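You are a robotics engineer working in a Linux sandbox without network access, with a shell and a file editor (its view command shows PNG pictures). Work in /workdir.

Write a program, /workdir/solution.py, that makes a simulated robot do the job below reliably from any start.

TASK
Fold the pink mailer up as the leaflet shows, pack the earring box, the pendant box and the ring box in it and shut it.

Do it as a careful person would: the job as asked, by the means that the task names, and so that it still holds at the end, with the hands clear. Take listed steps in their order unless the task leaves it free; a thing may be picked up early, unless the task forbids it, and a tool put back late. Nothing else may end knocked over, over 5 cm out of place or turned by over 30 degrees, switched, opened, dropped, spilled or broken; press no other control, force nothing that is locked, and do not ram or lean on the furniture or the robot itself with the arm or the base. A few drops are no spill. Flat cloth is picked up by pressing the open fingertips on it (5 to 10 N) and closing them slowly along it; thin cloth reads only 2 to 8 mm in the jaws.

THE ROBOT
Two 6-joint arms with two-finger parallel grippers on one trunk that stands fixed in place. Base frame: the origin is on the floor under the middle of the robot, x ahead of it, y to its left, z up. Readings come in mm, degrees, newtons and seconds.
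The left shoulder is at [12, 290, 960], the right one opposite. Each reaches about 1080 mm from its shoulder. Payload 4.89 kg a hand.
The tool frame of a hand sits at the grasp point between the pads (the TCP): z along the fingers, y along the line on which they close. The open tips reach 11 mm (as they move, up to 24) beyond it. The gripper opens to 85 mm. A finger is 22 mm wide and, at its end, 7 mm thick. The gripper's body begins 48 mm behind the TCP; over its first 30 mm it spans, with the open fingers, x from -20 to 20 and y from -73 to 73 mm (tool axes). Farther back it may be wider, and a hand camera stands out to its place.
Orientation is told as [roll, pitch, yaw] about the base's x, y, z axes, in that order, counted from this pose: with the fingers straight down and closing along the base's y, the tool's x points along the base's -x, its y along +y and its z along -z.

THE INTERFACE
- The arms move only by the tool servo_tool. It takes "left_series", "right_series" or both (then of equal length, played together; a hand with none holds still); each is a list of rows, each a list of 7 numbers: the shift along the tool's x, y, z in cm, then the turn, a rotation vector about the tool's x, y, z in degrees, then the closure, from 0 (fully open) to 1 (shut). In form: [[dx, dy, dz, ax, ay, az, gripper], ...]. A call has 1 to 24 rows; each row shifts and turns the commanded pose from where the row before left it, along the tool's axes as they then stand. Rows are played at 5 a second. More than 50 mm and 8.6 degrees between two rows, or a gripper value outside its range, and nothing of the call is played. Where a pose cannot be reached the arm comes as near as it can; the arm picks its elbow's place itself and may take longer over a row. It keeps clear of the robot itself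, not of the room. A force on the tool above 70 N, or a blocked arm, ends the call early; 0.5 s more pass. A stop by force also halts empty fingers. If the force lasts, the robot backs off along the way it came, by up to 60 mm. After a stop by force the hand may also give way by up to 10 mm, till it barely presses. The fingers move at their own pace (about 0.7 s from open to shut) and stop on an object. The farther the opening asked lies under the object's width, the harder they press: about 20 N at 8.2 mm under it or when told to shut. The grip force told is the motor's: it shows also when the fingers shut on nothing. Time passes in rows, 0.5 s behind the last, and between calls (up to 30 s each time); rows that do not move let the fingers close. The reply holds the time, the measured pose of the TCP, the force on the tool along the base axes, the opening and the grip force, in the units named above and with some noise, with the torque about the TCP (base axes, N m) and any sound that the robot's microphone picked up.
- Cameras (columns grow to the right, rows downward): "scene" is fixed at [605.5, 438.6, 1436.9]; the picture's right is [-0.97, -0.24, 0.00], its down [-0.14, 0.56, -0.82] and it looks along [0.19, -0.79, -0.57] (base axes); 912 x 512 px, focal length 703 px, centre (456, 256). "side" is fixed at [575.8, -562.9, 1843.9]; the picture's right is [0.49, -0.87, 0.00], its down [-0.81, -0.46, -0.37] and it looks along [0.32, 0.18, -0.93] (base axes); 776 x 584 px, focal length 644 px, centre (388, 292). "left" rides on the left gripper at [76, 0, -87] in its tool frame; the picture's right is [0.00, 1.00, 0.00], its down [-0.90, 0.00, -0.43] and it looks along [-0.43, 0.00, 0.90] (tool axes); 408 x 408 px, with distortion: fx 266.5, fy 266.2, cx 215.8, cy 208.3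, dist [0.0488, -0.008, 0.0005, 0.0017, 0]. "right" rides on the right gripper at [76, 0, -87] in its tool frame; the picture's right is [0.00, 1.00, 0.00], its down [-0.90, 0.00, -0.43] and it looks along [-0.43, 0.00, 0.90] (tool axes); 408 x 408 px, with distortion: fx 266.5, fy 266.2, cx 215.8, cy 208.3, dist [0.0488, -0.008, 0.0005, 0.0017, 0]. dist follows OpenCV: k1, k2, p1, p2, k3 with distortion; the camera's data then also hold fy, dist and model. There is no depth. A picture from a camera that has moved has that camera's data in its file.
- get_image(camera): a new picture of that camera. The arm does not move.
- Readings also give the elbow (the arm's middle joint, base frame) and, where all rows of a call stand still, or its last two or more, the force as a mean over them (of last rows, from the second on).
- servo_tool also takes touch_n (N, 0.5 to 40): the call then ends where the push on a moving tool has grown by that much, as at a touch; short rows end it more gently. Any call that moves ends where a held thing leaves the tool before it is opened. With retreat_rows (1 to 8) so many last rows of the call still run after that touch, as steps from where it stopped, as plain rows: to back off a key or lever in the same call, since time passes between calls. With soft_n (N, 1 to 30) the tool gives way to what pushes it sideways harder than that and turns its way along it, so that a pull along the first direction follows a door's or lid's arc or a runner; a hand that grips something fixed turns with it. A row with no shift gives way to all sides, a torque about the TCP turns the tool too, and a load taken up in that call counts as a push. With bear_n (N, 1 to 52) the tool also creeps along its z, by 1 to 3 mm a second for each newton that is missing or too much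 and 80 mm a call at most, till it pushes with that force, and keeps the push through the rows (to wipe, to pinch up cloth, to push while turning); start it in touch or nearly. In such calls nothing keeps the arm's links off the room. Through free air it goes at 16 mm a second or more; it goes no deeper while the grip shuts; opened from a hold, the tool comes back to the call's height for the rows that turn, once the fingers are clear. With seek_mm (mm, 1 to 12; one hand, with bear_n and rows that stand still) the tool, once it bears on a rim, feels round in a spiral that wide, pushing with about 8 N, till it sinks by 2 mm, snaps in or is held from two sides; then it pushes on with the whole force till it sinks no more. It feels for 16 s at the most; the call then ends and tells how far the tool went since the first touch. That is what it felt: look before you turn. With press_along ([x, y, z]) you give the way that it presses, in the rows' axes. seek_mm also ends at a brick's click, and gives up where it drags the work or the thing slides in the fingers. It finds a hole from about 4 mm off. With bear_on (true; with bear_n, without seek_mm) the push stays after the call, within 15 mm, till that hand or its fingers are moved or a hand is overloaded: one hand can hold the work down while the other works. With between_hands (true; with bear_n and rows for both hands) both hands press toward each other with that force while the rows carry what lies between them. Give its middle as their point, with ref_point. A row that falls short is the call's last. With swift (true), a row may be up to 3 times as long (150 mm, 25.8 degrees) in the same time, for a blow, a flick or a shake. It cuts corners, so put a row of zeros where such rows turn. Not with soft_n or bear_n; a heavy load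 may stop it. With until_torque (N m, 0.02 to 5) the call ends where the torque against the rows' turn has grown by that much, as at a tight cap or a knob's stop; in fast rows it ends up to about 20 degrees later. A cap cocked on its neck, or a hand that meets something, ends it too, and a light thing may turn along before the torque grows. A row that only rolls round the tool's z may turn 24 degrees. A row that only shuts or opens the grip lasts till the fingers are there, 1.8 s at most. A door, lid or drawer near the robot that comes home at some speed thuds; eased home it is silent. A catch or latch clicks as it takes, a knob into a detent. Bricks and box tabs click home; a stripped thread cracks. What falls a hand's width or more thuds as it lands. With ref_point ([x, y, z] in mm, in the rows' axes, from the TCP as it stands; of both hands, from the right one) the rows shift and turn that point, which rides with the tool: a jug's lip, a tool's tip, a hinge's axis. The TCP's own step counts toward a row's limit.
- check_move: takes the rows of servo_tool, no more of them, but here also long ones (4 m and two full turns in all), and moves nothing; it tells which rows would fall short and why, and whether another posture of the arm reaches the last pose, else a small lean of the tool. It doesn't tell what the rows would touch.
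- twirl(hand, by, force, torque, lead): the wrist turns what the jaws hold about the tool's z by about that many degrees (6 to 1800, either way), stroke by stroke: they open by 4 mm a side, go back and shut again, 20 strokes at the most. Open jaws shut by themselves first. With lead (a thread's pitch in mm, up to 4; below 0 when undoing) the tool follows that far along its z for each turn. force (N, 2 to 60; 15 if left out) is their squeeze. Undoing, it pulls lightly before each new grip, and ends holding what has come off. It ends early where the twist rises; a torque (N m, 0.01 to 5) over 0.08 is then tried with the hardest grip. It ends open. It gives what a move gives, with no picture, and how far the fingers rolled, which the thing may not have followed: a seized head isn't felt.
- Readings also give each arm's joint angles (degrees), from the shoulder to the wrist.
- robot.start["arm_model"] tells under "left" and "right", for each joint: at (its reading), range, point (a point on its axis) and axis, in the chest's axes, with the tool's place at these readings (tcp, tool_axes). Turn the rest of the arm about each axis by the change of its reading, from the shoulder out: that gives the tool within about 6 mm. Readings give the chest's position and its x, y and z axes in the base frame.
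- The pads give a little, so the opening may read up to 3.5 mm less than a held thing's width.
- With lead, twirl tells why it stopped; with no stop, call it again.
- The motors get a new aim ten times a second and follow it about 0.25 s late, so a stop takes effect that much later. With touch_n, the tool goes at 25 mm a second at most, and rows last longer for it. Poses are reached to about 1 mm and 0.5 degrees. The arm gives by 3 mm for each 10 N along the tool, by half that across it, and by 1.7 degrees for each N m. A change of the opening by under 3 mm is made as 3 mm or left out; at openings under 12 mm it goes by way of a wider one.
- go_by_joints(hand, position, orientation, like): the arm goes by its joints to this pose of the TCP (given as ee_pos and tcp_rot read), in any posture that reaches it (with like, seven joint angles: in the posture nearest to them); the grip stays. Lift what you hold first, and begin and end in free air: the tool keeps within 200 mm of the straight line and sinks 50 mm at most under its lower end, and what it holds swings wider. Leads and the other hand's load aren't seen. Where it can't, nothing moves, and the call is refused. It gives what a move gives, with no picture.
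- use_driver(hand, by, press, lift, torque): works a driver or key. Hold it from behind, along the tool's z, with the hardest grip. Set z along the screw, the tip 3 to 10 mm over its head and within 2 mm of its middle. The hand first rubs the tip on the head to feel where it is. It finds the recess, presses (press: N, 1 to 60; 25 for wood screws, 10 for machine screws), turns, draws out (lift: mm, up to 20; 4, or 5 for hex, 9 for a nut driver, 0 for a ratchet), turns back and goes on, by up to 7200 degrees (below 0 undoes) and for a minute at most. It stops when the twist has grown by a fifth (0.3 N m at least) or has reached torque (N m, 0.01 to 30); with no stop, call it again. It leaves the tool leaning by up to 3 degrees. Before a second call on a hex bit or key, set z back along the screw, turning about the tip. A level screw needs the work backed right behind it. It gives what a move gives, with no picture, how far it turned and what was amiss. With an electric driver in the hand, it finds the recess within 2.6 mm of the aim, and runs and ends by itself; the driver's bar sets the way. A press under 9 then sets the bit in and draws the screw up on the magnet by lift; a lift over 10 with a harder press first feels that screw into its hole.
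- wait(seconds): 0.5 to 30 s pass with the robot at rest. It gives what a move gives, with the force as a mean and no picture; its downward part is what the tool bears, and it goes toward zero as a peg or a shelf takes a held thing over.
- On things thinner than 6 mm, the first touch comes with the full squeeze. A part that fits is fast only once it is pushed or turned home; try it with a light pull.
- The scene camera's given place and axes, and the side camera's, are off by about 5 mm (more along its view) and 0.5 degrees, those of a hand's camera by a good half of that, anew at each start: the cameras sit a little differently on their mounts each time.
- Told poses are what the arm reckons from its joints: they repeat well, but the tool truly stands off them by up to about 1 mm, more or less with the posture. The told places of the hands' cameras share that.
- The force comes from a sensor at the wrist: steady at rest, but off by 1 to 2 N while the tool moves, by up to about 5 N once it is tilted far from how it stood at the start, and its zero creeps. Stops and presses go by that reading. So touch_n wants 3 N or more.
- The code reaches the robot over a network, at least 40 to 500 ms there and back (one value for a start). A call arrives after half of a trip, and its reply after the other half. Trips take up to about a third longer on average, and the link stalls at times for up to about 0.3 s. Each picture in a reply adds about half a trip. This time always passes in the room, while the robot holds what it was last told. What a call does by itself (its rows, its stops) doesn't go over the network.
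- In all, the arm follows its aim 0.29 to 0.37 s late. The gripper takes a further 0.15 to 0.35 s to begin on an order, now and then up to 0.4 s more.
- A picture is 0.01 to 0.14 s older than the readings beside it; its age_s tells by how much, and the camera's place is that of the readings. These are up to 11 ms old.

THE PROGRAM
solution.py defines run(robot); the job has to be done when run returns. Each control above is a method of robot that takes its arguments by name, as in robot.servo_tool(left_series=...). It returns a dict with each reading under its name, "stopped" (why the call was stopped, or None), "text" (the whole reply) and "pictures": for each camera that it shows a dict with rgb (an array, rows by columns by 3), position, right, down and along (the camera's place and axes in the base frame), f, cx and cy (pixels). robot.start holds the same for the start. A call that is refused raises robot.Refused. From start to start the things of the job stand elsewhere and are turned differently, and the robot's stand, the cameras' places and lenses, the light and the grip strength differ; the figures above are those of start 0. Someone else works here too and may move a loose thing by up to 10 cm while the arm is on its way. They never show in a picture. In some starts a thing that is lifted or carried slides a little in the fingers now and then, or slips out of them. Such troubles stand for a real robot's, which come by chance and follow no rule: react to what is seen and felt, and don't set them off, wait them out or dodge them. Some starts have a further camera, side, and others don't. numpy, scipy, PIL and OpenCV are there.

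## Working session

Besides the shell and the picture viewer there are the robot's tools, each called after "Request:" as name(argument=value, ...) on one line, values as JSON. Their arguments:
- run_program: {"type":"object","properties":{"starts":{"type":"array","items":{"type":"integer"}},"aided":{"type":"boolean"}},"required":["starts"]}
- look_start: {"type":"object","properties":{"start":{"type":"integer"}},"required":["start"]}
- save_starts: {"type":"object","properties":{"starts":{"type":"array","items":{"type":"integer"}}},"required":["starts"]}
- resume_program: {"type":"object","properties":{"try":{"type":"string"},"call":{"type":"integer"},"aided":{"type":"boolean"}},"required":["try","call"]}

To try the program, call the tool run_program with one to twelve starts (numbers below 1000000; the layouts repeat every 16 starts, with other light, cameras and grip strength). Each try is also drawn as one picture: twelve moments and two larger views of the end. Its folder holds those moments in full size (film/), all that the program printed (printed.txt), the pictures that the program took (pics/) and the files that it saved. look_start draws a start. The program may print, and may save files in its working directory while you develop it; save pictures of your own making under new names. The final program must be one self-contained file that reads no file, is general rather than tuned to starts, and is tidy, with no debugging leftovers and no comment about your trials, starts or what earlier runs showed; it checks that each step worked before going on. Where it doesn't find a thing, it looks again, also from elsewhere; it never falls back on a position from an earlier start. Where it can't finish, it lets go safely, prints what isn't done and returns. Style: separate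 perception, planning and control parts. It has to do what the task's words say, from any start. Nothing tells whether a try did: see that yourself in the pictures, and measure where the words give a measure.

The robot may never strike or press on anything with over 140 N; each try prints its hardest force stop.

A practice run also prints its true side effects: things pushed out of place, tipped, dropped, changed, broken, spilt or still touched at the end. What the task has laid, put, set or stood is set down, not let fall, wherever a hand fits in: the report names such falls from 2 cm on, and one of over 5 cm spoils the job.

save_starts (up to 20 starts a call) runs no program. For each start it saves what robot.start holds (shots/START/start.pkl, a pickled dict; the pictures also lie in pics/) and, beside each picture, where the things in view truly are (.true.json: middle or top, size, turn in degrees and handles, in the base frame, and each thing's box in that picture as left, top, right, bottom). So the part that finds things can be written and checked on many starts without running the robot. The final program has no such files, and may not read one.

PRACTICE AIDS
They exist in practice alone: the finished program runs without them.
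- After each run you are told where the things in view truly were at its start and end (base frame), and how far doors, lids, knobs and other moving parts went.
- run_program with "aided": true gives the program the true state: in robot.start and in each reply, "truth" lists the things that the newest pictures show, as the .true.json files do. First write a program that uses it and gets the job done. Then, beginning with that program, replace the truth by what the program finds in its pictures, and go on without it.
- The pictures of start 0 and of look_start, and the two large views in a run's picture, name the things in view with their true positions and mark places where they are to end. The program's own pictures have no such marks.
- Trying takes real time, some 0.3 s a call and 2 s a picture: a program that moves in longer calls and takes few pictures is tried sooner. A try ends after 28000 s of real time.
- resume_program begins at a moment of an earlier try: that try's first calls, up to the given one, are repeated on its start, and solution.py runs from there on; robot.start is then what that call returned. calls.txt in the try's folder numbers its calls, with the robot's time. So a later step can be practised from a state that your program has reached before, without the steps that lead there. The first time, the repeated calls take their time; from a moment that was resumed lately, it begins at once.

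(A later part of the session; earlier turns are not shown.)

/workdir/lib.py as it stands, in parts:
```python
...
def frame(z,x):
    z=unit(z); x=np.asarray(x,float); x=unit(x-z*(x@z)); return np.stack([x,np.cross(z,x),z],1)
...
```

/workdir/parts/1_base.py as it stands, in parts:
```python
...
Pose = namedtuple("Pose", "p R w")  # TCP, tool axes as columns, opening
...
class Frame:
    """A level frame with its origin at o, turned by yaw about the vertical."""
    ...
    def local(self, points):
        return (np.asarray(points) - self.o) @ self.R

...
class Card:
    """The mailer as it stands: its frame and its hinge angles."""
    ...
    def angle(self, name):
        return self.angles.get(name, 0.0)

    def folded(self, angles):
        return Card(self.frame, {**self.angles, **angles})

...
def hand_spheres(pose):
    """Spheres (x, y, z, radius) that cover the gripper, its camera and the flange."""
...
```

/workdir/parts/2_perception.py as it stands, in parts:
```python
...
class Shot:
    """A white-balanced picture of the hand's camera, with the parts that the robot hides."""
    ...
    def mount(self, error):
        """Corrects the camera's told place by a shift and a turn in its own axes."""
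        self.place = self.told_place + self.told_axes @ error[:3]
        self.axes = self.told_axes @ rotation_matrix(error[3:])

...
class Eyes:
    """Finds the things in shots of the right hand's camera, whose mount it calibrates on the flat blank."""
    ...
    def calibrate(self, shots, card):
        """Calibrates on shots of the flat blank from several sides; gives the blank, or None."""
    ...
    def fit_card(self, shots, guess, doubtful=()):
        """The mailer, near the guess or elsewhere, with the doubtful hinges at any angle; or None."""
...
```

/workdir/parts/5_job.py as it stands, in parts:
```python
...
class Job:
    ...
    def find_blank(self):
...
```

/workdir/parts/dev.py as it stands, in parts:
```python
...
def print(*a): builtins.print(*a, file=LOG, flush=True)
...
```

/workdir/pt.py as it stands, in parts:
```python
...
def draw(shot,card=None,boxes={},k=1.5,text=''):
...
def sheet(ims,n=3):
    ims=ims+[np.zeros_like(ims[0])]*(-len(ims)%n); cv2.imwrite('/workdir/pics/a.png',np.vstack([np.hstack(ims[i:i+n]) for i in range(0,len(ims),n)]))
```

Request:
run_program(starts=[96,97,98,99,100,101,102,103])

```text
start 96: the program ran to its end; ended at 905 s after 406 calls; force stops 0; side effects: none; picture: runs/084_start96/film.png
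truly, at the start (base frame, mm): pink mailer middle [824.0, -364.0, 741.0], turned -86.0 degrees; earring box middle [960.0, -184.0, 750.0], turned 140.0 degrees; pink mailer inside top [828.0, -364.0, 743.0], turned -86.0 degrees; pendant box middle [887.0, -96.0, 749.0], turned 177.0 degrees; ring box middle [795.0, -104.0, 752.0], turned 12.0 degrees; cleaner bottle middle [755.0, -42.0, 773.0], turned -90.0 degrees; pink mailer right front ear middle [760.0, -470.0, 741.0], turned to -0.0 degrees (shut 90.0, open 0.0); polish jar middle [755.0, 15.0, 760.0], turned -90.0 degrees; pink mailer front wall middle [751.0, -370.0, 741.0], turned to 0.0 degrees (shut 90.0, open 0.0); wax stick middle [813.0, 15.0, 763.0], turned -90.0 degrees; pink mailer right outer wall middle [832.0, -472.0, 741.0], turned to -0.0 degrees (shut 90.0, open 0.0); pink mailer right wall top middle [834.0, -499.0, 741.0], turned to -0.0 degrees (shut 90.0, open 0.0); pink mailer right inner wall middle [836.0, -525.0, 741.0], turned to 0.0 degrees (shut 90.0, open 0.0); ear back tin middle [817.0, -42.0, 760.0], turned -90.0 degrees; pink mailer left front ear middle [744.0, -269.0, 741.0], turned to -0.0 degrees (shut 90.0, open 0.0); dusting brush middle [865.0, 15.0, 772.0], turned -90.0 degrees
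truly, at the end (base frame, mm): pink mailer middle [710.0, -345.0, 741.0], turned -90.0 degrees; earring box middle [712.0, -387.0, 753.0], turned 179.0 degrees; pink mailer inside top [714.0, -345.0, 743.0], turned -90.0 degrees; pendant box middle [713.0, -298.0, 752.0], turned 90.0 degrees; ring box middle [711.0, -340.0, 755.0], turned 1.0 degrees; pink mailer right wall top middle [709.0, -426.0, 790.0], turned to 89.5 degrees (shut 90.0, open 0.0); pink mailer right lid wing middle [710.0, -417.0, 770.0], turned to 89.5 degrees (shut 90.0, open 0.0); pink mailer right front ear middle [681.0, -425.0, 764.0], turned to 89.4 degrees (shut 90.0, open 0.0); pink mailer right outer wall middle [709.0, -429.0, 766.0], turned to 89.4 degrees (shut 90.0, open 0.0); pink mailer right inner wall middle [709.0, -422.0, 766.0], turned to 89.6 degrees (shut 90.0, open 0.0); pink mailer right back ear middle [737.0, -426.0, 764.0], turned to 89.4 degrees (shut 90.0, open 0.0); pink mailer lid middle [710.0, -345.0, 787.0], turned to 91.4 degrees (shut 90.0, open 0.0); pink mailer front wall middle [660.0, -345.0, 765.0], turned to 89.2 degrees (shut 90.0, open 0.0); pink mailer tuck flap middle [663.0, -345.0, 765.0], turned to 88.1 degrees (shut 90.0, open 0.0); pink mailer back wall middle [758.0, -346.0, 766.0], turned to 91.2 degrees (shut 90.0, open 0.0); pink mailer left wall top middle [710.0, -265.0, 790.0], turned to 89.6 degrees (shut 90.0, open 0.0)
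truly, parts that move: pink mailer right front ear turns from 90 (shut) to 0 (open) degrees: -0 at the start, -0 to 168.7 on the way, 89.4 at the end; pink mailer front wall turns from 90 (shut) to 0 (open) degrees: 0 at the start, 0 to 92.9 on the way, 89.2 at the end; pink mailer right outer wall turns from 90 (shut) to 0 (open) degrees: -0 at the start, -0 to 90.5 on the way, 89.4 at the end; pink mailer right wall top turns from 90 (shut) to 0 (open) degrees: -0 at the start, -0 to 98.9 on the way, 89.5 at the end; pink mailer right inner wall turns from 90 (shut) to 0 (open) degrees: 0 at the start, 0 to 108.2 on the way, 89.6 at the end; pink mailer left front ear turns from 90 (shut) to 0 (open) degrees: -0 at the start, -0.1 to 169.4 on the way, 89.4 at the end; pink mailer right back ear turns from 90 (shut) to 0 (open) degrees: 0 at the start, 0 to 170.6 on the way, 89.4 at the end; pink mailer left outer wall turns from 90 (shut) to 0 (open) degrees: -0 at the start, -0 to 90.6 on the way, 89.4 at the end
The mailer is folded, packed and shut.

start 97: the program ran to its end; ended at 1095 s after 427 calls; force stops 0; side effects: none; picture: runs/084_start97/film.png
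truly, at the start (base frame, mm): pink mailer middle [758.0, -342.0, 741.0], turned -85.0 degrees; earring box middle [636.0, -87.0, 750.0], turned 158.0 degrees; pink mailer inside top [762.0, -341.0, 743.0], turned -85.0 degrees; pendant box middle [651.0, -187.0, 749.0], turned 51.0 degrees; ring box middle [899.0, -168.0, 752.0], turned 45.0 degrees; polish jar middle [705.0, 15.0, 760.0], turned -90.0 degrees; cleaner bottle middle [705.0, -42.0, 773.0], turned -90.0 degrees; wax stick middle [763.0, 15.0, 763.0], turned -90.0 degrees; ear back tin middle [767.0, -42.0, 760.0], turned -90.0 degrees; dusting brush middle [815.0, 15.0, 772.0], turned -90.0 degrees; buffing block middle [843.0, -42.0, 758.0], turned -90.0 degrees; pink mailer left inner wall middle [745.0, -181.0, 741.0], turned to 0.0 degrees (shut 90.0, open 0.0); yellow cloth middle [831.0, 178.0, 756.0], its own corners [[731.0, 209.0, 752.0], [751.0, 140.0, 752.0], [916.0, 164.0, 741.0], [904.0, 260.0, 741.0]], 29% lying open; pink mailer left wall top middle [747.0, -207.0, 741.0], turned to -0.0 degrees (shut 90.0, open 0.0); pink mailer left front ear middle [679.0, -247.0, 741.0], turned to -0.0 degrees (shut 90.0, open 0.0); pink mailer left outer wall middle [749.0, -235.0, 741.0], turned to -0.0 degrees (shut 90.0, open 0.0)
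truly, at the end (base frame, mm): pink mailer middle [660.0, -341.0, 741.0], turned -90.0 degrees; earring box middle [662.0, -381.0, 753.0], turned -180.0 degrees; pink mailer inside top [664.0, -341.0, 743.0], turned -90.0 degrees; pendant box middle [661.0, -297.0, 752.0], turned 91.0 degrees; ring box middle [659.0, -336.0, 755.0], turned 1.0 degrees; pink mailer right wall top middle [661.0, -422.0, 789.0], turned to 92.6 degrees (shut 90.0, open 0.0); pink mailer right lid wing middle [661.0, -413.0, 770.0], turned to 90.9 degrees (shut 90.0, open 0.0); pink mailer right front ear middle [632.0, -422.0, 764.0], turned to 89.4 degrees (shut 90.0, open 0.0); pink mailer right outer wall middle [661.0, -425.0, 766.0], turned to 89.4 degrees (shut 90.0, open 0.0); pink mailer right inner wall middle [661.0, -418.0, 766.0], turned to 86.6 degrees (shut 90.0, open 0.0); pink mailer right back ear middle [688.0, -421.0, 764.0], turned to 89.4 degrees (shut 90.0, open 0.0); pink mailer lid middle [661.0, -341.0, 787.0], turned to 91.4 degrees (shut 90.0, open 0.0); pink mailer front wall middle [611.0, -342.0, 765.0], turned to 89.2 degrees (shut 90.0, open 0.0); pink mailer tuck flap middle [614.0, -342.0, 765.0], turned to 88.1 degrees (shut 90.0, open 0.0); pink mailer back wall middle [708.0, -341.0, 766.0], turned to 91.3 degrees (shut 90.0, open 0.0); pink mailer left wall top middle [659.0, -261.0, 789.0], turned to 90.9 degrees (shut 90.0, open 0.0)
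truly, parts that move: pink mailer left inner wall turns from 90 (shut) to 0 (open) degrees: 0 at the start, -0.6 to 109 on the way, 88.3 at the end; pink mailer left wall top turns from 90 (shut) to 0 (open) degrees: -0 at the start, -0.8 to 99.3 on the way, 90.9 at the end; pink mailer left front ear turns from 90 (shut) to 0 (open) degrees: -0 at the start, -0.1 to 168.9 on the way, 89.4 at the end; pink mailer left outer wall turns from 90 (shut) to 0 (open) degrees: -0 at the start, -0.2 to 90.6 on the way, 89.4 at the end; pink mailer right front ear turns from 90 (shut) to 0 (open) degrees: -0 at the start, -0 to 170.3 on the way, 89.4 at the end; pink mailer front wall turns from 90 (shut) to 0 (open) degrees: 0 at the start, 0 to 92.9 on the way, 89.2 at the end; pink mailer right wall top turns from 90 (shut) to 0 (open) degrees: -0 at the start, -0 to 99 on the way, 92.6 at the end; pink mailer right outer wall turns from 90 (shut) to 0 (open) degrees: -0 at the start, -0 to 90.5 on the way, 89.4 at the end
The mailer is folded, packed and shut.

start 98: the program ran to its end; ended at 986 s after 419 calls; force stops 0; side effects: none; picture: runs/084_start98/film.png
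truly, at the start (base frame, mm): pink mailer middle [711.0, -406.0, 741.0], turned -86.0 degrees; earring box middle [715.0, -109.0, 750.0], turned 173.0 degrees; pink mailer inside top [715.0, -406.0, 743.0], turned -86.0 degrees; pendant box middle [783.0, -200.0, 749.0], turned -167.0 degrees; ring box middle [917.0, -98.0, 752.0], turned 54.0 degrees; polish jar middle [705.0, 15.0, 760.0], turned -90.0 degrees; cleaner bottle middle [705.0, -42.0, 773.0], turned -90.0 degrees; wax stick middle [763.0, 15.0, 763.0], turned -90.0 degrees; ear back tin middle [767.0, -42.0, 760.0], turned -90.0 degrees; dusting brush middle [815.0, 15.0, 772.0], turned -90.0 degrees; buffing block middle [843.0, -42.0, 758.0], turned -90.0 degrees; pink mailer front wall middle [638.0, -412.0, 741.0], turned to 0.0 degrees (shut 90.0, open 0.0); yellow cloth middle [831.0, 178.0, 756.0], its own corners [[731.0, 209.0, 752.0], [751.0, 140.0, 752.0], [916.0, 164.0, 741.0], [904.0, 260.0, 741.0]], 29% lying open; pink mailer left front ear middle [632.0, -311.0, 741.0], turned to -0.0 degrees (shut 90.0, open 0.0); pink mailer right front ear middle [647.0, -512.0, 741.0], turned to -0.0 degrees (shut 90.0, open 0.0); pink mailer left outer wall middle [702.0, -299.0, 741.0], turned to -0.0 degrees (shut 90.0, open 0.0)
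truly, at the end (base frame, mm): pink mailer middle [659.0, -344.0, 741.0], turned -90.0 degrees; earring box middle [659.0, -386.0, 753.0], turned 180.0 degrees; pink mailer inside top [663.0, -344.0, 743.0], turned -90.0 degrees; pendant box middle [659.0, -296.0, 752.0], turned -89.0 degrees; ring box middle [662.0, -338.0, 755.0], turned 91.0 degrees; pink mailer right wall top middle [660.0, -424.0, 789.0], turned to 92.7 degrees (shut 90.0, open 0.0); pink mailer right lid wing middle [660.0, -416.0, 770.0], turned to 88.6 degrees (shut 90.0, open 0.0); pink mailer right front ear middle [631.0, -424.0, 764.0], turned to 89.4 degrees (shut 90.0, open 0.0); pink mailer right outer wall middle [660.0, -427.0, 766.0], turned to 89.4 degrees (shut 90.0, open 0.0); pink mailer right inner wall middle [660.0, -420.0, 766.0], turned to 86.4 degrees (shut 90.0, open 0.0); pink mailer right back ear middle [687.0, -424.0, 764.0], turned to 89.4 degrees (shut 90.0, open 0.0); pink mailer lid middle [660.0, -344.0, 787.0], turned to 91.5 degrees (shut 90.0, open 0.0); pink mailer front wall middle [610.0, -344.0, 765.0], turned to 89.2 degrees (shut 90.0, open 0.0); pink mailer tuck flap middle [613.0, -344.0, 764.0], turned to 88.0 degrees (shut 90.0, open 0.0); pink mailer back wall middle [707.0, -344.0, 766.0], turned to 91.2 degrees (shut 90.0, open 0.0); pink mailer left wall top middle [658.0, -264.0, 789.0], turned to 91.4 degrees (shut 90.0, open 0.0)
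truly, parts that move: pink mailer front wall turns from 90 (shut) to 0 (open) degrees: 0 at the start, 0 to 92.9 on the way, 89.2 at the end; pink mailer left front ear turns from 90 (shut) to 0 (open) degrees: -0 at the start, -0 to 169.8 on the way, 89.4 at the end; pink mailer right front ear turns from 90 (shut) to 0 (open) degrees: -0 at the start, -0 to 171.3 on the way, 89.4 at the end; pink mailer left outer wall turns from 90 (shut) to 0 (open) degrees: -0 at the start, -0.2 to 90.5 on the way, 89.4 at the end; pink mailer left wall top turns from 90 (shut) to 0 (open) degrees: -0 at the start, -1.1 to 99.2 on the way, 91.4 at the end; pink mailer right outer wall turns from 90 (shut) to 0 (open) degrees: -0 at the start, -0.1 to 90.5 on the way, 89.4 at the end; pink mailer left inner wall turns from 90 (shut) to 0 (open) degrees: 0 at the start, -0.8 to 108.6 on the way, 87.7 at the end; pink mailer right wall top turns from 90 (shut) to 0 (open) degrees: -0 at the start, -0 to 99 on the way, 92.7 at the end
The mailer is folded, packed and shut.

start 99: the program ran to its end; ended at 994 s after 440 calls; force stops 0; side effects: none; picture: runs/084_start99/film.png
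truly, at the start (base frame, mm): pink mailer middle [835.0, -423.0, 741.0], turned -65.0 degrees; earring box middle [717.0, -172.0, 750.0], turned 71.0 degrees; pink mailer inside top [839.0, -421.0, 743.0], turned -65.0 degrees; pendant box middle [936.0, -184.0, 749.0], turned 172.0 degrees; ring box middle [854.0, -213.0, 752.0], turned 134.0 degrees; pink mailer left front ear middle [728.0, -361.0, 741.0], turned to -0.0 degrees (shut 90.0, open 0.0); pink mailer front wall middle [769.0, -453.0, 741.0], turned to 0.0 degrees (shut 90.0, open 0.0); polish jar middle [755.0, -35.0, 760.0], turned -90.0 degrees; cleaner bottle middle [755.0, -92.0, 773.0], turned -90.0 degrees; pink mailer right front ear middle [813.0, -544.0, 741.0], turned to -0.0 degrees (shut 90.0, open 0.0); pink mailer left outer wall middle [790.0, -325.0, 741.0], turned to -0.0 degrees (shut 90.0, open 0.0); pink mailer left wall top middle [778.0, -300.0, 741.0], turned to -0.0 degrees (shut 90.0, open 0.0); wax stick middle [813.0, -35.0, 763.0], turned -90.0 degrees; pink mailer left inner wall middle [767.0, -276.0, 741.0], turned to 0.0 degrees (shut 90.0, open 0.0); ear back tin middle [817.0, -92.0, 760.0], turned -90.0 degrees; dusting brush middle [865.0, -35.0, 772.0], turned -90.0 degrees
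truly, at the end (base frame, mm): pink mailer middle [707.0, -342.0, 741.0], turned -91.0 degrees; earring box middle [707.0, -382.0, 753.0], turned 89.0 degrees; pink mailer inside top [711.0, -342.0, 743.0], turned -91.0 degrees; pendant box middle [711.0, -297.0, 752.0], turned 88.0 degrees; ring box middle [707.0, -336.0, 755.0], turned 88.0 degrees; pink mailer right wall top middle [705.0, -422.0, 789.0], turned to 92.7 degrees (shut 90.0, open 0.0); pink mailer right lid wing middle [706.0, -414.0, 770.0], turned to 88.6 degrees (shut 90.0, open 0.0); pink mailer right front ear middle [677.0, -421.0, 764.0], turned to 89.4 degrees (shut 90.0, open 0.0); pink mailer right outer wall middle [705.0, -425.0, 766.0], turned to 89.4 degrees (shut 90.0, open 0.0); pink mailer right inner wall middle [705.0, -418.0, 766.0], turned to 86.4 degrees (shut 90.0, open 0.0); pink mailer right back ear middle [733.0, -422.0, 764.0], turned to 89.4 degrees (shut 90.0, open 0.0); pink mailer lid middle [707.0, -342.0, 787.0], turned to 91.3 degrees (shut 90.0, open 0.0); pink mailer front wall middle [657.0, -341.0, 765.0], turned to 89.1 degrees (shut 90.0, open 0.0); pink mailer tuck flap middle [660.0, -341.0, 764.0], turned to 88.1 degrees (shut 90.0, open 0.0); pink mailer back wall middle [755.0, -343.0, 766.0], turned to 91.4 degrees (shut 90.0, open 0.0); pink mailer left wall top middle [708.0, -262.0, 790.0], turned to 88.0 degrees (shut 90.0, open 0.0)
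truly, parts that move: pink mailer left front ear turns from 90 (shut) to 0 (open) degrees: -0 at the start, -0 to 168.8 on the way, 89.4 at the end; pink mailer front wall turns from 90 (shut) to 0 (open) degrees: 0 at the start, 0 to 92.9 on the way, 89.1 at the end; pink mailer right front ear turns from 90 (shut) to 0 (open) degrees: -0 at the start, -0 to 169.4 on the way, 89.4 at the end; pink mailer left outer wall turns from 90 (shut) to 0 (open) degrees: -0 at the start, -0.2 to 90.5 on the way, 89.4 at the end; pink mailer left wall top turns from 90 (shut) to 0 (open) degrees: -0 at the start, -0.5 to 99.2 on the way, 88 at the end; pink mailer left inner wall turns from 90 (shut) to 0 (open) degrees: 0 at the start, -0.3 to 109.9 on the way, 91.1 at the end; pink mailer right outer wall turns from 90 (shut) to 0 (open) degrees: -0 at the start, -0 to 90.5 on the way, 89.4 at the end; pink mailer right wall top turns from 90 (shut) to 0 (open) degrees: -0 at the start, -0 to 99 on the way, 92.7 at the end
The mailer is folded, packed and shut.

start 100: the program ran to its end; ended at 923 s after 412 calls; force stops 0; side effects: none; picture: runs/084_start100/film.png
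truly, at the start (base frame, mm): pink mailer middle [773.0, -451.0, 741.0], turned -76.0 degrees; earring box middle [722.0, -195.0, 750.0], turned 131.0 degrees; pink mailer inside top [776.0, -450.0, 743.0], turned -76.0 degrees; pendant box middle [881.0, -188.0, 749.0], turned 50.0 degrees; ring box middle [887.0, -279.0, 752.0], turned -158.0 degrees; polish jar middle [705.0, -35.0, 760.0], turned -90.0 degrees; cleaner bottle middle [705.0, -92.0, 773.0], turned -90.0 degrees; wax stick middle [763.0, -35.0, 763.0], turned -90.0 degrees; ear back tin middle [767.0, -92.0, 760.0], turned -90.0 degrees; dusting brush middle [815.0, -35.0, 772.0], turned -90.0 degrees; pink mailer front wall middle [702.0, -469.0, 741.0], turned to 0.0 degrees (shut 90.0, open 0.0); pink mailer right front ear middle [728.0, -566.0, 741.0], turned to -0.0 degrees (shut 90.0, open 0.0); buffing block middle [843.0, -92.0, 758.0], turned -90.0 degrees; pink mailer left front ear middle [678.0, -371.0, 741.0], turned to -0.0 degrees (shut 90.0, open 0.0); yellow cloth middle [831.0, 128.0, 756.0], its own corners [[731.0, 159.0, 752.0], [751.0, 90.0, 752.0], [916.0, 114.0, 741.0], [904.0, 210.0, 741.0]], 29% lying open; pink mailer right outer wall middle [799.0, -555.0, 741.0], turned to -0.0 degrees (shut 90.0, open 0.0)
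truly, at the end (base frame, mm): pink mailer middle [657.0, -347.0, 741.0], turned -92.0 degrees; earring box middle [655.0, -389.0, 753.0], turned 88.0 degrees; pink mailer inside top [661.0, -348.0, 743.0], turned -92.0 degrees; pendant box middle [659.0, -299.0, 752.0], turned 88.0 degrees; ring box middle [658.0, -341.0, 755.0], turned 177.0 degrees; pink mailer right wall top middle [654.0, -428.0, 789.0], turned to 92.3 degrees (shut 90.0, open 0.0); pink mailer right lid wing middle [655.0, -420.0, 770.0], turned to 88.6 degrees (shut 90.0, open 0.0); pink mailer right front ear middle [626.0, -427.0, 764.0], turned to 89.4 degrees (shut 90.0, open 0.0); pink mailer right outer wall middle [654.0, -431.0, 766.0], turned to 89.4 degrees (shut 90.0, open 0.0); pink mailer right inner wall middle [654.0, -424.0, 766.0], turned to 86.8 degrees (shut 90.0, open 0.0); pink mailer right back ear middle [682.0, -428.0, 764.0], turned to 89.4 degrees (shut 90.0, open 0.0); pink mailer lid middle [657.0, -347.0, 787.0], turned to 91.4 degrees (shut 90.0, open 0.0); pink mailer front wall middle [607.0, -346.0, 765.0], turned to 89.2 degrees (shut 90.0, open 0.0); pink mailer tuck flap middle [610.0, -346.0, 764.0], turned to 88.0 degrees (shut 90.0, open 0.0); pink mailer back wall middle [705.0, -349.0, 766.0], turned to 91.3 degrees (shut 90.0, open 0.0); pink mailer left wall top middle [659.0, -267.0, 790.0], turned to 86.9 degrees (shut 90.0, open 0.0)
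truly, parts that move: pink mailer front wall turns from 90 (shut) to 0 (open) degrees: 0 at the start, 0 to 92.9 on the way, 89.2 at the end; pink mailer right front ear turns from 90 (shut) to 0 (open) degrees: -0 at the start, -0 to 169.3 on the way, 89.4 at the end; pink mailer left front ear turns from 90 (shut) to 0 (open) degrees: -0 at the start, -0 to 168.6 on the way, 89.4 at the end; pink mailer right outer wall turns from 90 (shut) to 0 (open) degrees: -0 at the start, -0.1 to 90.5 on the way, 89.4 at the end; pink mailer right wall top turns from 90 (shut) to 0 (open) degrees: -0 at the start, -0 to 99 on the way, 92.3 at the end; pink mailer right inner wall turns from 90 (shut) to 0 (open) degrees: 0 at the start, 0 to 110.6 on the way, 86.8 at the end; pink mailer right back ear turns from 90 (shut) to 0 (open) degrees: 0 at the start, 0 to 169.4 on the way, 89.4 at the end; pink mailer back wall turns from 90 (shut) to 0 (open) degrees: -0 at the start, -0.1 to 92.9 on the way, 91.3 at the end
The mailer is folded, packed and shut.

start 101: the program ran to its end; ended at 917 s after 417 calls; force stops 0; side effects: none; picture: runs/084_start101/film.png
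truly, at the start (base frame, mm): pink mailer middle [727.0, -462.0, 741.0], turned -44.0 degrees; earring box middle [926.0, -197.0, 750.0], turned 85.0 degrees; pink mailer inside top [729.0, -459.0, 743.0], turned -44.0 degrees; pendant box middle [826.0, -88.0, 749.0], turned -93.0 degrees; ring box middle [796.0, -208.0, 752.0], turned -172.0 degrees; pink mailer left front ear middle [604.0, -443.0, 741.0], turned to -0.0 degrees (shut 90.0, open 0.0); pink mailer front wall middle [676.0, -514.0, 741.0], turned to 0.0 degrees (shut 90.0, open 0.0); polish jar middle [705.0, 15.0, 760.0], turned -90.0 degrees; cleaner bottle middle [705.0, -42.0, 773.0], turned -90.0 degrees; pink mailer left outer wall middle [650.0, -387.0, 741.0], turned to -0.0 degrees (shut 90.0, open 0.0); pink mailer left wall top middle [630.0, -368.0, 741.0], turned to -0.0 degrees (shut 90.0, open 0.0); wax stick middle [763.0, 15.0, 763.0], turned -90.0 degrees; pink mailer right front ear middle [748.0, -584.0, 741.0], turned to -0.0 degrees (shut 90.0, open 0.0); pink mailer left inner wall middle [611.0, -349.0, 741.0], turned to 0.0 degrees (shut 90.0, open 0.0); ear back tin middle [767.0, -42.0, 760.0], turned -90.0 degrees; dusting brush middle [815.0, 15.0, 772.0], turned -90.0 degrees
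truly, at the end (base frame, mm): pink mailer middle [658.0, -344.0, 741.0], turned -92.0 degrees; earring box middle [658.0, -385.0, 753.0], turned 88.0 degrees; pink mailer inside top [662.0, -344.0, 743.0], turned -92.0 degrees; pendant box middle [661.0, -296.0, 752.0], turned -92.0 degrees; ring box middle [658.0, -337.0, 755.0], turned 179.0 degrees; pink mailer right wall top middle [656.0, -424.0, 789.0], turned to 93.1 degrees (shut 90.0, open 0.0); pink mailer right lid wing middle [656.0, -416.0, 770.0], turned to 89.0 degrees (shut 90.0, open 0.0); pink mailer right front ear middle [627.0, -423.0, 764.0], turned to 89.4 degrees (shut 90.0, open 0.0); pink mailer right outer wall middle [656.0, -427.0, 766.0], turned to 89.4 degrees (shut 90.0, open 0.0); pink mailer right inner wall middle [656.0, -420.0, 766.0], turned to 86.1 degrees (shut 90.0, open 0.0); pink mailer right back ear middle [683.0, -425.0, 764.0], turned to 89.4 degrees (shut 90.0, open 0.0); pink mailer lid middle [659.0, -344.0, 787.0], turned to 91.4 degrees (shut 90.0, open 0.0); pink mailer front wall middle [609.0, -342.0, 765.0], turned to 89.2 degrees (shut 90.0, open 0.0); pink mailer tuck flap middle [612.0, -343.0, 765.0], turned to 88.0 degrees (shut 90.0, open 0.0); pink mailer back wall middle [707.0, -345.0, 766.0], turned to 91.3 degrees (shut 90.0, open 0.0); pink mailer left wall top middle [661.0, -264.0, 789.0], turned to 91.4 degrees (shut 90.0, open 0.0)
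truly, parts that move: pink mailer left front ear turns from 90 (shut) to 0 (open) degrees: -0 at the start, -0 to 169.8 on the way, 89.4 at the end; pink mailer front wall turns from 90 (shut) to 0 (open) degrees: 0 at the start, 0 to 92.9 on the way, 89.2 at the end; pink mailer left outer wall turns from 90 (shut) to 0 (open) degrees: -0 at the start, -0.1 to 90.5 on the way, 89.4 at the end; pink mailer left wall top turns from 90 (shut) to 0 (open) degrees: -0 at the start, -0 to 99.3 on the way, 91.4 at the end; pink mailer right front ear turns from 90 (shut) to 0 (open) degrees: -0 at the start, -0 to 171.2 on the way, 89.4 at the end; pink mailer left inner wall turns from 90 (shut) to 0 (open) degrees: 0 at the start, 0 to 100.2 on the way, 87.8 at the end; pink mailer right outer wall turns from 90 (shut) to 0 (open) degrees: -0 at the start, -0.1 to 90.5 on the way, 89.4 at the end; pink mailer left back ear turns from 90 (shut) to 0 (open) degrees: 0 at the start, 0 to 169.4 on the way, 89.4 at the end
The mailer is folded, packed and shut.

start 102: the program ran to its end; ended at 954 s after 438 calls; force stops 0; side effects: none; picture: runs/084_start102/film.png
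truly, at the start (base frame, mm): pink mailer middle [774.0, -379.0, 741.0], turned 44.0 degrees; earring box middle [732.0, -103.0, 750.0], turned 159.0 degrees; pink mailer inside top [772.0, -377.0, 743.0], turned 44.0 degrees; pendant box middle [810.0, -152.0, 749.0], turned 11.0 degrees; ring box middle [965.0, -228.0, 752.0], turned -118.0 degrees; pink mailer left inner wall middle [658.0, -492.0, 741.0], turned to 0.0 degrees (shut 90.0, open 0.0); pink mailer left wall top middle [678.0, -473.0, 741.0], turned to -0.0 degrees (shut 90.0, open 0.0); pink mailer left back ear middle [652.0, -398.0, 741.0], turned to 0.0 degrees (shut 90.0, open 0.0); pink mailer left outer wall middle [697.0, -454.0, 741.0], turned to -0.0 degrees (shut 90.0, open 0.0); pink mailer left lid wing middle [609.0, -337.0, 741.0], turned to 0.0 degrees (shut 90.0, open 0.0); pink mailer left front ear middle [752.0, -501.0, 741.0], turned to -0.0 degrees (shut 90.0, open 0.0); cleaner bottle middle [705.0, -42.0, 773.0], turned -90.0 degrees; polish jar middle [705.0, 15.0, 760.0], turned -90.0 degrees; pink mailer back wall middle [724.0, -327.0, 741.0], turned to -0.0 degrees (shut 90.0, open 0.0); pink mailer lid middle [674.0, -276.0, 741.0], turned to -0.0 degrees (shut 90.0, open 0.0); wax stick middle [763.0, 15.0, 763.0], turned -90.0 degrees
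truly, at the end (base frame, mm): pink mailer middle [657.0, -343.0, 741.0], turned -90.0 degrees; earring box middle [660.0, -381.0, 753.0], turned 180.0 degrees; pink mailer inside top [661.0, -343.0, 743.0], turned -90.0 degrees; pendant box middle [658.0, -297.0, 752.0], turned 90.0 degrees; ring box middle [658.0, -336.0, 755.0], turned -90.0 degrees; pink mailer right wall top middle [658.0, -423.0, 789.0], turned to 92.4 degrees (shut 90.0, open 0.0); pink mailer right lid wing middle [658.0, -414.0, 770.0], turned to 92.8 degrees (shut 90.0, open 0.0); pink mailer right front ear middle [629.0, -423.0, 764.0], turned to 89.4 degrees (shut 90.0, open 0.0); pink mailer right outer wall middle [658.0, -426.0, 766.0], turned to 89.4 degrees (shut 90.0, open 0.0); pink mailer right inner wall middle [658.0, -419.0, 766.0], turned to 86.7 degrees (shut 90.0, open 0.0); pink mailer right back ear middle [685.0, -423.0, 764.0], turned to 89.4 degrees (shut 90.0, open 0.0); pink mailer lid middle [658.0, -343.0, 787.0], turned to 91.4 degrees (shut 90.0, open 0.0); pink mailer front wall middle [608.0, -343.0, 765.0], turned to 89.2 degrees (shut 90.0, open 0.0); pink mailer tuck flap middle [611.0, -343.0, 765.0], turned to 88.0 degrees (shut 90.0, open 0.0); pink mailer back wall middle [706.0, -342.0, 766.0], turned to 91.3 degrees (shut 90.0, open 0.0); pink mailer left wall top middle [657.0, -262.0, 790.0], turned to 89.8 degrees (shut 90.0, open 0.0)
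truly, parts that move: pink mailer left inner wall turns from 90 (shut) to 0 (open) degrees: 0 at the start, 0 to 109.6 on the way, 89.4 at the end; pink mailer left wall top turns from 90 (shut) to 0 (open) degrees: -0 at the start, -0 to 98.8 on the way, 89.8 at the end; pink mailer left back ear turns from 90 (shut) to 0 (open) degrees: 0 at the start, 0 to 170.2 on the way, 89.4 at the end; pink mailer left outer wall turns from 90 (shut) to 0 (open) degrees: -0 at the start, -0.1 to 90.5 on the way, 89.4 at the end; pink mailer left lid wing turns from 90 (shut) to 0 (open) degrees: 0 at the start, 0 to 169.2 on the way, 90.4 at the end; pink mailer left front ear turns from 90 (shut) to 0 (open) degrees: -0 at the start, -0 to 169.6 on the way, 89.4 at the end; pink mailer back wall turns from 90 (shut) to 0 (open) degrees: -0 at the start, -0.1 to 92.9 on the way, 91.3 at the end; pink mailer lid turns from 90 (shut) to 0 (open) degrees: -0 at the start, -11.5 to 91.5 on the way, 91.4 at the end
The mailer is folded, packed and shut.

start 103: the program ran to its end; ended at 746 s after 343 calls; force stops 0; side effects: none; picture: runs/084_start103/film.png
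truly, at the start (base frame, mm): pink mailer middle [828.0, -386.0, 741.0], turned -177.0 degrees; earring box middle [735.0, -179.0, 750.0], turned -172.0 degrees; pink mailer inside top [828.0, -390.0, 743.0], turned -177.0 degrees; pendant box middle [852.0, -209.0, 749.0], turned -119.0 degrees; ring box middle [939.0, -151.0, 752.0], turned -13.0 degrees; pink mailer right inner wall middle [667.0, -395.0, 741.0], turned to -0.0 degrees (shut 90.0, open 0.0); pink mailer right wall top middle [693.0, -393.0, 741.0], turned to -0.0 degrees (shut 90.0, open 0.0); pink mailer right back ear middle [731.0, -463.0, 741.0], turned to 0.0 degrees (shut 90.0, open 0.0); pink mailer right outer wall middle [720.0, -392.0, 741.0], turned to -0.0 degrees (shut 90.0, open 0.0); pink mailer right lid wing middle [746.0, -536.0, 741.0], turned to 0.0 degrees (shut 90.0, open 0.0); polish jar middle [755.0, -35.0, 760.0], turned -90.0 degrees; cleaner bottle middle [755.0, -92.0, 773.0], turned -90.0 degrees; pink mailer right front ear middle [723.0, -320.0, 741.0], turned to -0.0 degrees (shut 90.0, open 0.0); wax stick middle [813.0, -35.0, 763.0], turned -90.0 degrees; ear back tin middle [817.0, -92.0, 760.0], turned -90.0 degrees; pink mailer back wall middle [832.0, -459.0, 741.0], turned to -0.0 degrees (shut 90.0, open 0.0)
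truly, at the end (base frame, mm): pink mailer middle [701.0, -344.0, 741.0], turned -91.0 degrees; earring box middle [785.0, -744.0, 750.0], turned 180.0 degrees; pink mailer inside top [705.0, -344.0, 743.0], turned -91.0 degrees; pendant box middle [700.0, -744.0, 749.0], turned -90.0 degrees; ring box middle [701.0, -660.0, 752.0], turned 0.0 degrees; pink mailer right inner wall middle [699.0, -494.0, 783.0], turned to 1.0 degrees (shut 90.0, open 0.0); pink mailer right front ear middle [651.0, -431.0, 771.0], turned to 69.2 degrees (shut 90.0, open 0.0); pink mailer right wall top middle [699.0, -471.0, 769.0], turned to 1.0 degrees (shut 90.0, open 0.0); pink mailer right outer wall middle [699.0, -448.0, 754.0], turned to 31.8 degrees (shut 90.0, open 0.0); pink mailer right back ear middle [752.0, -432.0, 771.0], turned to 69.2 degrees (shut 90.0, open 0.0); pink mailer right lid wing middle [819.0, -435.0, 807.0], turned to -0.8 degrees (shut 90.0, open 0.0); pink mailer tuck flap middle [849.0, -347.0, 858.0], turned to 63.4 degrees (shut 90.0, open 0.0); pink mailer front wall middle [636.0, -343.0, 759.0], turned to 49.0 degrees (shut 90.0, open 0.0); pink mailer lid middle [820.0, -346.0, 806.0], turned to -0.6 degrees (shut 90.0, open 0.0); pink mailer back wall middle [768.0, -345.0, 758.0], turned to 43.0 degrees (shut 90.0, open 0.0); pink mailer left front ear middle [654.0, -263.0, 772.0], turned to 88.4 degrees (shut 90.0, open 0.0)
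truly, parts that move: pink mailer right inner wall turns from 90 (shut) to 0 (open) degrees: -0 at the start, -0 to 5.6 on the way, 1 at the end; pink mailer right wall top turns from 90 (shut) to 0 (open) degrees: -0 at the start, -0 to 6.5 on the way, 1 at the end; pink mailer right back ear turns from 90 (shut) to 0 (open) degrees: 0 at the start, 0 to 169.4 on the way, 69.2 at the end; pink mailer right outer wall turns from 90 (shut) to 0 (open) degrees: -0 at the start, -0.1 to 86.8 on the way, 31.8 at the end; pink mailer right lid wing turns from 90 (shut) to 0 (open) degrees: 0 at the start, -0.8 to 0.7 on the way, -0.8 at the end; pink mailer right front ear turns from 90 (shut) to 0 (open) degrees: -0 at the start, -0 to 170.2 on the way, 69.2 at the end; pink mailer back wall turns from 90 (shut) to 0 (open) degrees: -0 at the start, -0.2 to 92.8 on the way, 43 at the end; pink mailer lid turns from 90 (shut) to 0 (open) degrees: -0 at the start, -6 to 0.5 on the way, -0.6 at the end
Stopped, as the left wall does not lock. Not done: rolling the left wall over; rolling the right wall over; folding the right wing; folding the left wing; packing the boxes; shutting the lid.
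```

```bash
cd /workdir; sed -n '190,343p' runs/084_start103/calls.txt | awk '{printf "%s:%s%s ", $1, int($2), ($4=="get_image"?"I":"")}'; echo; ls runs/084_start103/pics | tail -50 | tr '\n' ' '
```

```text
190:409 191:410 192:414 193:415 194:419 195:423 196:423I 197:426 198:426I 199:428 200:433 201:435 202:439 203:440 204:441 205:444 206:444I 207:447 208:450 209:451 210:455 211:457 212:458 213:462 214:464 215:469 216:471 217:474 218:474I 219:477 220:477I 221:481 222:482 223:483 224:495 225:508 226:508I 227:510 228:511 229:511I 230:513 231:514 232:516 233:517 234:519 235:519I 236:521 237:522 238:524 239:525 240:527 241:527I 242:529 243:530 244:532 245:536 246:536I 247:539 248:539I 249:542 250:544 251:545 252:567 253:567I 254:569 255:570 256:572 257:576 258:576I 259:579 260:579I 261:582 262:584 263:586 264:599 265:600 266:602 267:603 268:603I 269:605 270:606 271:607 272:611 273:611I 274:614 275:614I 276:618 277:619 278:621 279:629 280:630 281:630I 282:632 283:633 284:634 285:639 286:639I 287:642 288:642I 289:643 290:646 291:646I 292:649 293:650I 294:653 295:654 296:656 297:663 298:665 299:665I 300:666 301:667 302:669 303:673 304:673I 305:676 306:676I 307:679 308:681 309:682 310:689 311:690 312:690I 313:692 314:693 315:695 316:699 317:699I 318:702 319:702I 320:705 321:707 322:708 323:714 324:715 325:715I 326:717 327:718 328:719 329:724 330:724I 331:727 332:727I 333:730 334:732 335:733 336:734 337:735 338:737 339:741 340:741I 341:744 342:744I 343:746 
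283_right.json 283_right.png 289_right.json 289_right.png 291_right.json 291_right.png 297_right.json 297_right.png 302_right.json 302_right.png 304_right.json 304_right.png 313_right.json 313_right.png 318_right.json 318_right.png 320_right.json 320_right.png 327_right.json 327_right.png 332_right.json 332_right.png 334_right.json 334_right.png 337_right.json 337_right.png 339_right.json 339_right.png 346_right.json 346_right.png 351_right.json 351_right.png 353_right.json 353_right.png 359_right.json 359_right.png 364_right.json 364_right.png 367_right.json 367_right.png 373_right.json 373_right.png 378_right.json 378_right.png 380_right.json 380_right.png 389_right.json 389_right.png 391_right.json 391_right.png 
```

View /workdir/runs/084_start103/film.png

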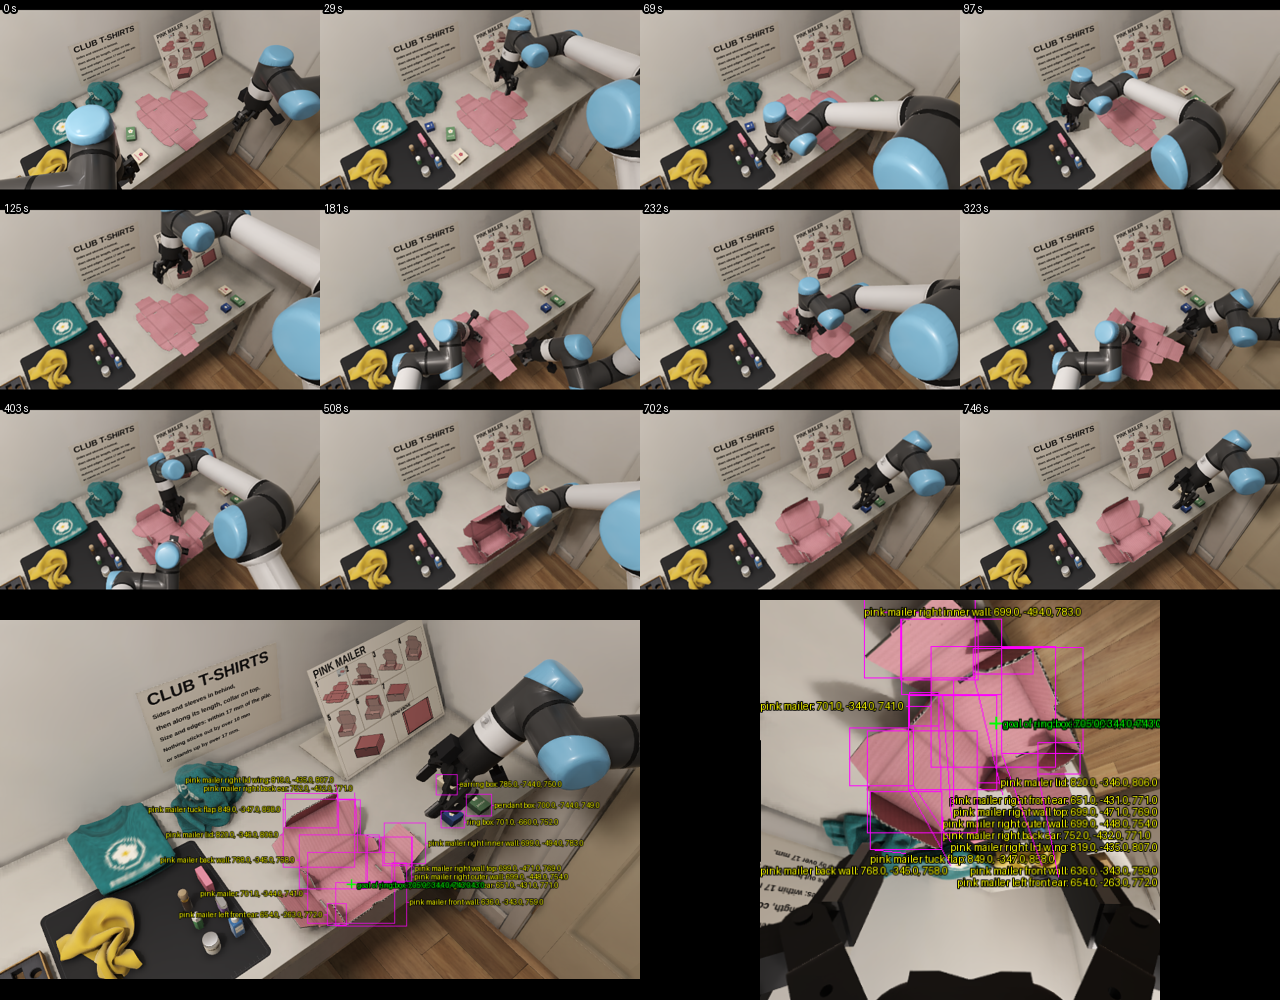

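```bash
cd /workdir; cat > off.py <<'E'
from pt import *
from PIL import Image
def load(run):
    d=glob.glob(f'/workdir/runs/{run}*')[0]
    calls=[int(l.split()[0]) for l in open(d+'/calls.txt') if 'get_image' in l]
    files=sorted(f for f in glob.glob(d+'/pics/*_right.json') if not f.split('/')[-1].startswith('000'))
    assert len(files)==len(calls),(len(files),len(calls)); return dict(zip(calls,files))
def shot(f,w=85.,mount=None):
    p=json.load(open(f)); p['rgb']=np.array(Image.open(f[:-5]+'.png').convert('RGB'))
    A=np.array([p['right'],p['down'],p['along']]).T; B=np.array([[0,1,0],[-.903,0,-.43],[-.43,0,.903]]).T; R=A@np.linalg.inv(B)
    pose=Pose(np.array(p['position'])-R@[76,0,-87],R,w); s=Shot(p,hand_spheres(pose)); s.pose=pose
    if mount is not None: s.mount(mount)
    return s
def calibrated(P):
    e=Eyes(); c=sorted(P); sh=[shot(P[k]) for k in c[:3]]; card=e.find_blank(sh,745.)
    card=e.calibrate([shot(P[k]) for k in c[3:7]],Card(Frame(*card.frame.o[:2],740.5,card.frame.yaw))); return e,card
E
cat > t.py <<'E'
from off import *
P=load('084_start103'); e,c=calibrated(P); print(e.mount,c.frame.o)
A={'flap':66,'left outer wall':41,'right outer wall':41,'back wall':43,'front wall':49,**{f'{a} {b} ear':88 for a in('left','right') for b in('front','back')}}
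card=e.fit_card([shot(P[k],mount=e.mount) for k in(218,220)],Card(Frame(701,-338,740.5,-91),A),['front wall','back wall']); print(card.frame.o,card.frame.yaw,card.angles)
ims=[]
for k in(226,229,235,241,253,268):
    s=shot(P[k],14,e.mount); W=('back wall','front wall'); c=e.fit_card([s],card.folded(dict.fromkeys(W,87)),W)
    print(k,card.frame.local(s.pose.p),c and (c.frame.o,round(c.frame.yaw,1),[round(c.angle(w),1) for w in W])); ims.append(draw(s,c,k=1,text=str(k)))
sheet(ims)
E
python3 t.py
```

```text
[-0.82  0.81 -5.32 -0.19  0.18 -0.45] [ 826.95 -386.2   740.5 ]
[ 698.59 -337.16  740.5 ] -91.43045789079095 {'flap': 66, 'left outer wall': 41, 'right outer wall': 41, 'back wall': np.float64(43.16064929039446), 'front wall': np.float64(46.73968516768045), 'left front ear': 88, 'left back ear': 88, 'right front ear': 88, 'right back ear': 88}
226 [81.   -0.89 56.89] (array([ 698.67, -335.91,  740.5 ]), -91.1, [np.float64(80.6), np.float64(88.8)])
229 [81.   -0.23 55.27] (array([ 698.7 , -335.87,  740.5 ]), -91.1, [np.float64(81.8), np.float64(89.9)])
235 [80.66 -0.4  54.93] (array([ 698.89, -336.01,  740.5 ]), -91.1, [np.float64(83.5), np.float64(90.7)])
241 [81.07  0.98 54.52] (array([ 700.2 , -335.82,  740.5 ]), -91.1, [np.float64(83.1), np.float64(101.5)])
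253 [79.59  1.03 56.56] (array([ 704.68, -334.84,  740.5 ]), -91.0, [np.float64(81.5), np.float64(49.6)])
268 [80.2   4.97 56.69] None
```

View /workdir/pics/a.png

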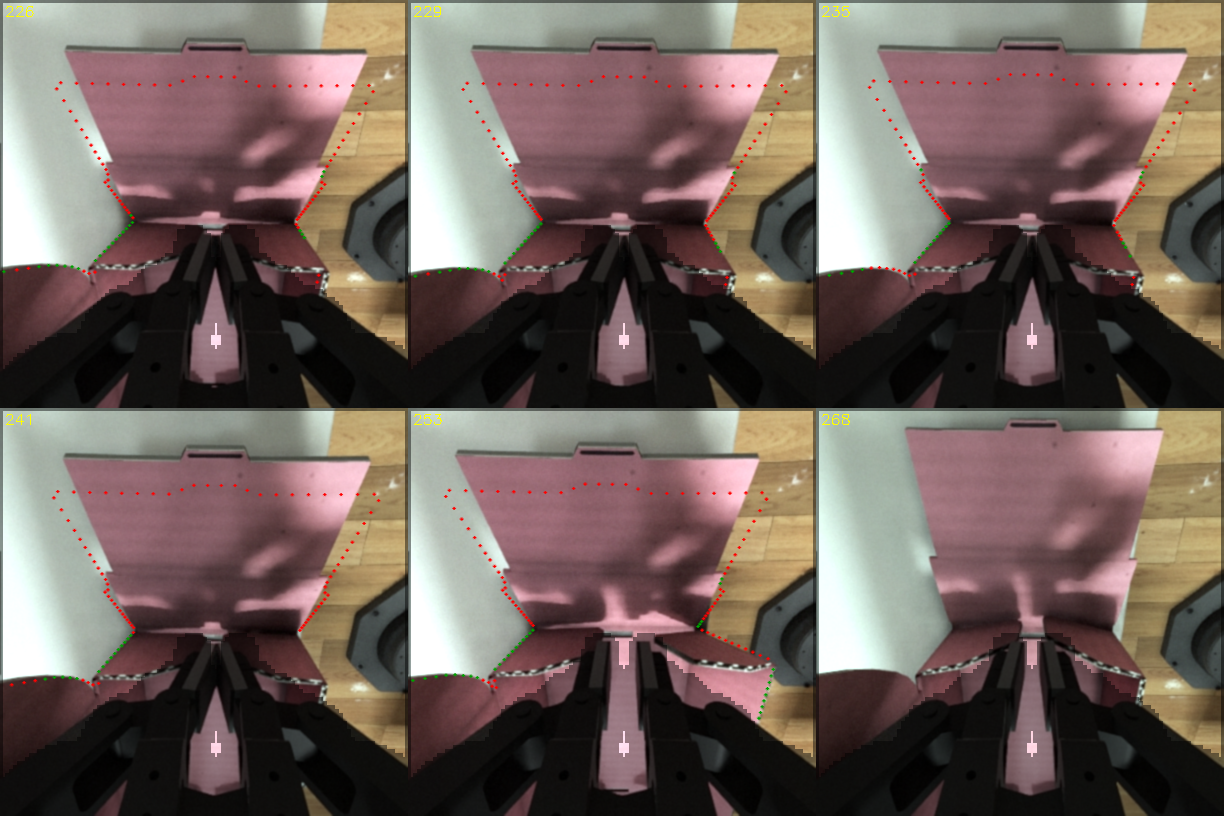

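```bash
cd /workdir; cat > t.py <<'E'
from off import *
P=load('084_start103'); e,c=calibrated(P)
A={'flap':66,'left outer wall':41,'right outer wall':41,'back wall':43,'front wall':49,**{f'{a} {b} ear':88 for a in('left','right') for b in('front','back')}}
W=('back wall','front wall','right outer wall')
card=e.fit_card([shot(P[k],mount=e.mount) for k in(218,220)],Card(Frame(701,-338,740.5,-91),A),W); print(card.frame.o,card.frame.yaw,[round(card.angle(w),1) for w in W])
ims=[]
for k in(226,229,235,241):
    s=shot(P[k],14,e.mount); c=e.fit_card([s],card.folded(dict.fromkeys(W[:2],87)),W)
    print(k,card.frame.local(s.pose.p),c and (c.frame.o,round(c.frame.yaw,1),[round(float(c.angle(w)),1) for w in W])); ims.append(draw(s,c,k=1,text=str(k)))
ims=ims[::3]
for d in sorted(glob.glob('runs/08[03]*')):
    for r in pickle.load(open(d+'/rec.pkl','rb')):
        if r['line'][-2]=='clamp_ears':
            s=Shot(r['pic'],r['spheres']); s.mount(r['mount']); e.mount=r['mount']; T=r['truth']; g=Card(Frame(*r['guess'][0],r['guess'][1]),r['guess'][2])
            t=[T.get('pink mailer '+w,{}).get('now') for w in W]; c=e.fit_card([s],g.folded({W[2]:t[2] or 37}),W)
            print(d[5:],t,'old',[round(r['card'][2][w]) for w in W[:2]],'new',c and [round(c.angle(w),1).item() for w in W], c and (c.frame.o[:2]-T['pink mailer']['centre'][:2]))
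ims.append(draw(s,c,k=1,text='083')); sheet(ims)
E
python3 t.py
```

```text
[ 698.6  -337.15  740.5 ] -91.42934552487736 [np.float64(43.2), np.float64(46.7), np.float64(34.3)]
226 [81.01 -0.9  56.89] (array([ 698.75, -335.75,  740.5 ]), -91.2, [80.5, 87.5, 33.5])
229 [81.01 -0.24 55.27] (array([ 698.7 , -335.75,  740.5 ]), -91.0, [81.7, 88.4, 33.5])
235 [80.67 -0.41 54.93] (array([ 698.86, -335.94,  740.5 ]), -91.1, [83.3, 88.7, 34.0])
241 [81.09  0.98 54.52] (array([ 700.25, -335.8 ,  740.5 ]), -91.1, [83.2, 91.4, 33.3])
080_start32 [88.4, 89.0, 41.1] old [87, 89] new [87.2, 89.0, 40.9] [-0.81  1.05]
080_start35 [86.0, 87.5, 41.9] old [86, 88] new [86.3, 87.8, 40.2] [1.69 0.12]
080_start37 [88.2, 88.4, 40.9] old [88, 89] new [87.6, 88.4, 40.1] [-0.82  1.4 ]
080_start38 [87.3, 87.8, 40.1] old [86, 88] new [86.0, 87.9, 40.6] [-0.67  1.93]
080_start40 [88.4, 88.8, 40.9] old [87, 89] new [87.4, 88.8, 40.3] [0.07 0.9 ]
080_start42 [86.9, 87.4, 41.1] old [87, 87] new [86.8, 87.3, 40.1] [0.44 0.71]
080_start43 [87.3, 87.3, 40.7] old [84, 88] new [84.1, 87.9, 40.9] [0.01 0.12]
080_start47 [40.3, 44.1, 40.8] old [40, 45] new [40.2, 45.0, 39.5] [0.48 0.79]
080_start47 [81.1, 47.7, 40.6] old [82, 48] new [81.6, 47.8, 40.0] [0.18 0.1 ]
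080_start47 [87.9, 87.8, 40.5] old [87, 87] new [87.3, 87.4, 39.1] [1.2  0.51]
083_start47 [88.6, 88.9, 32.6] old [89, 89] new [88.6, 88.9, 32.1] [0.68 0.26]
```

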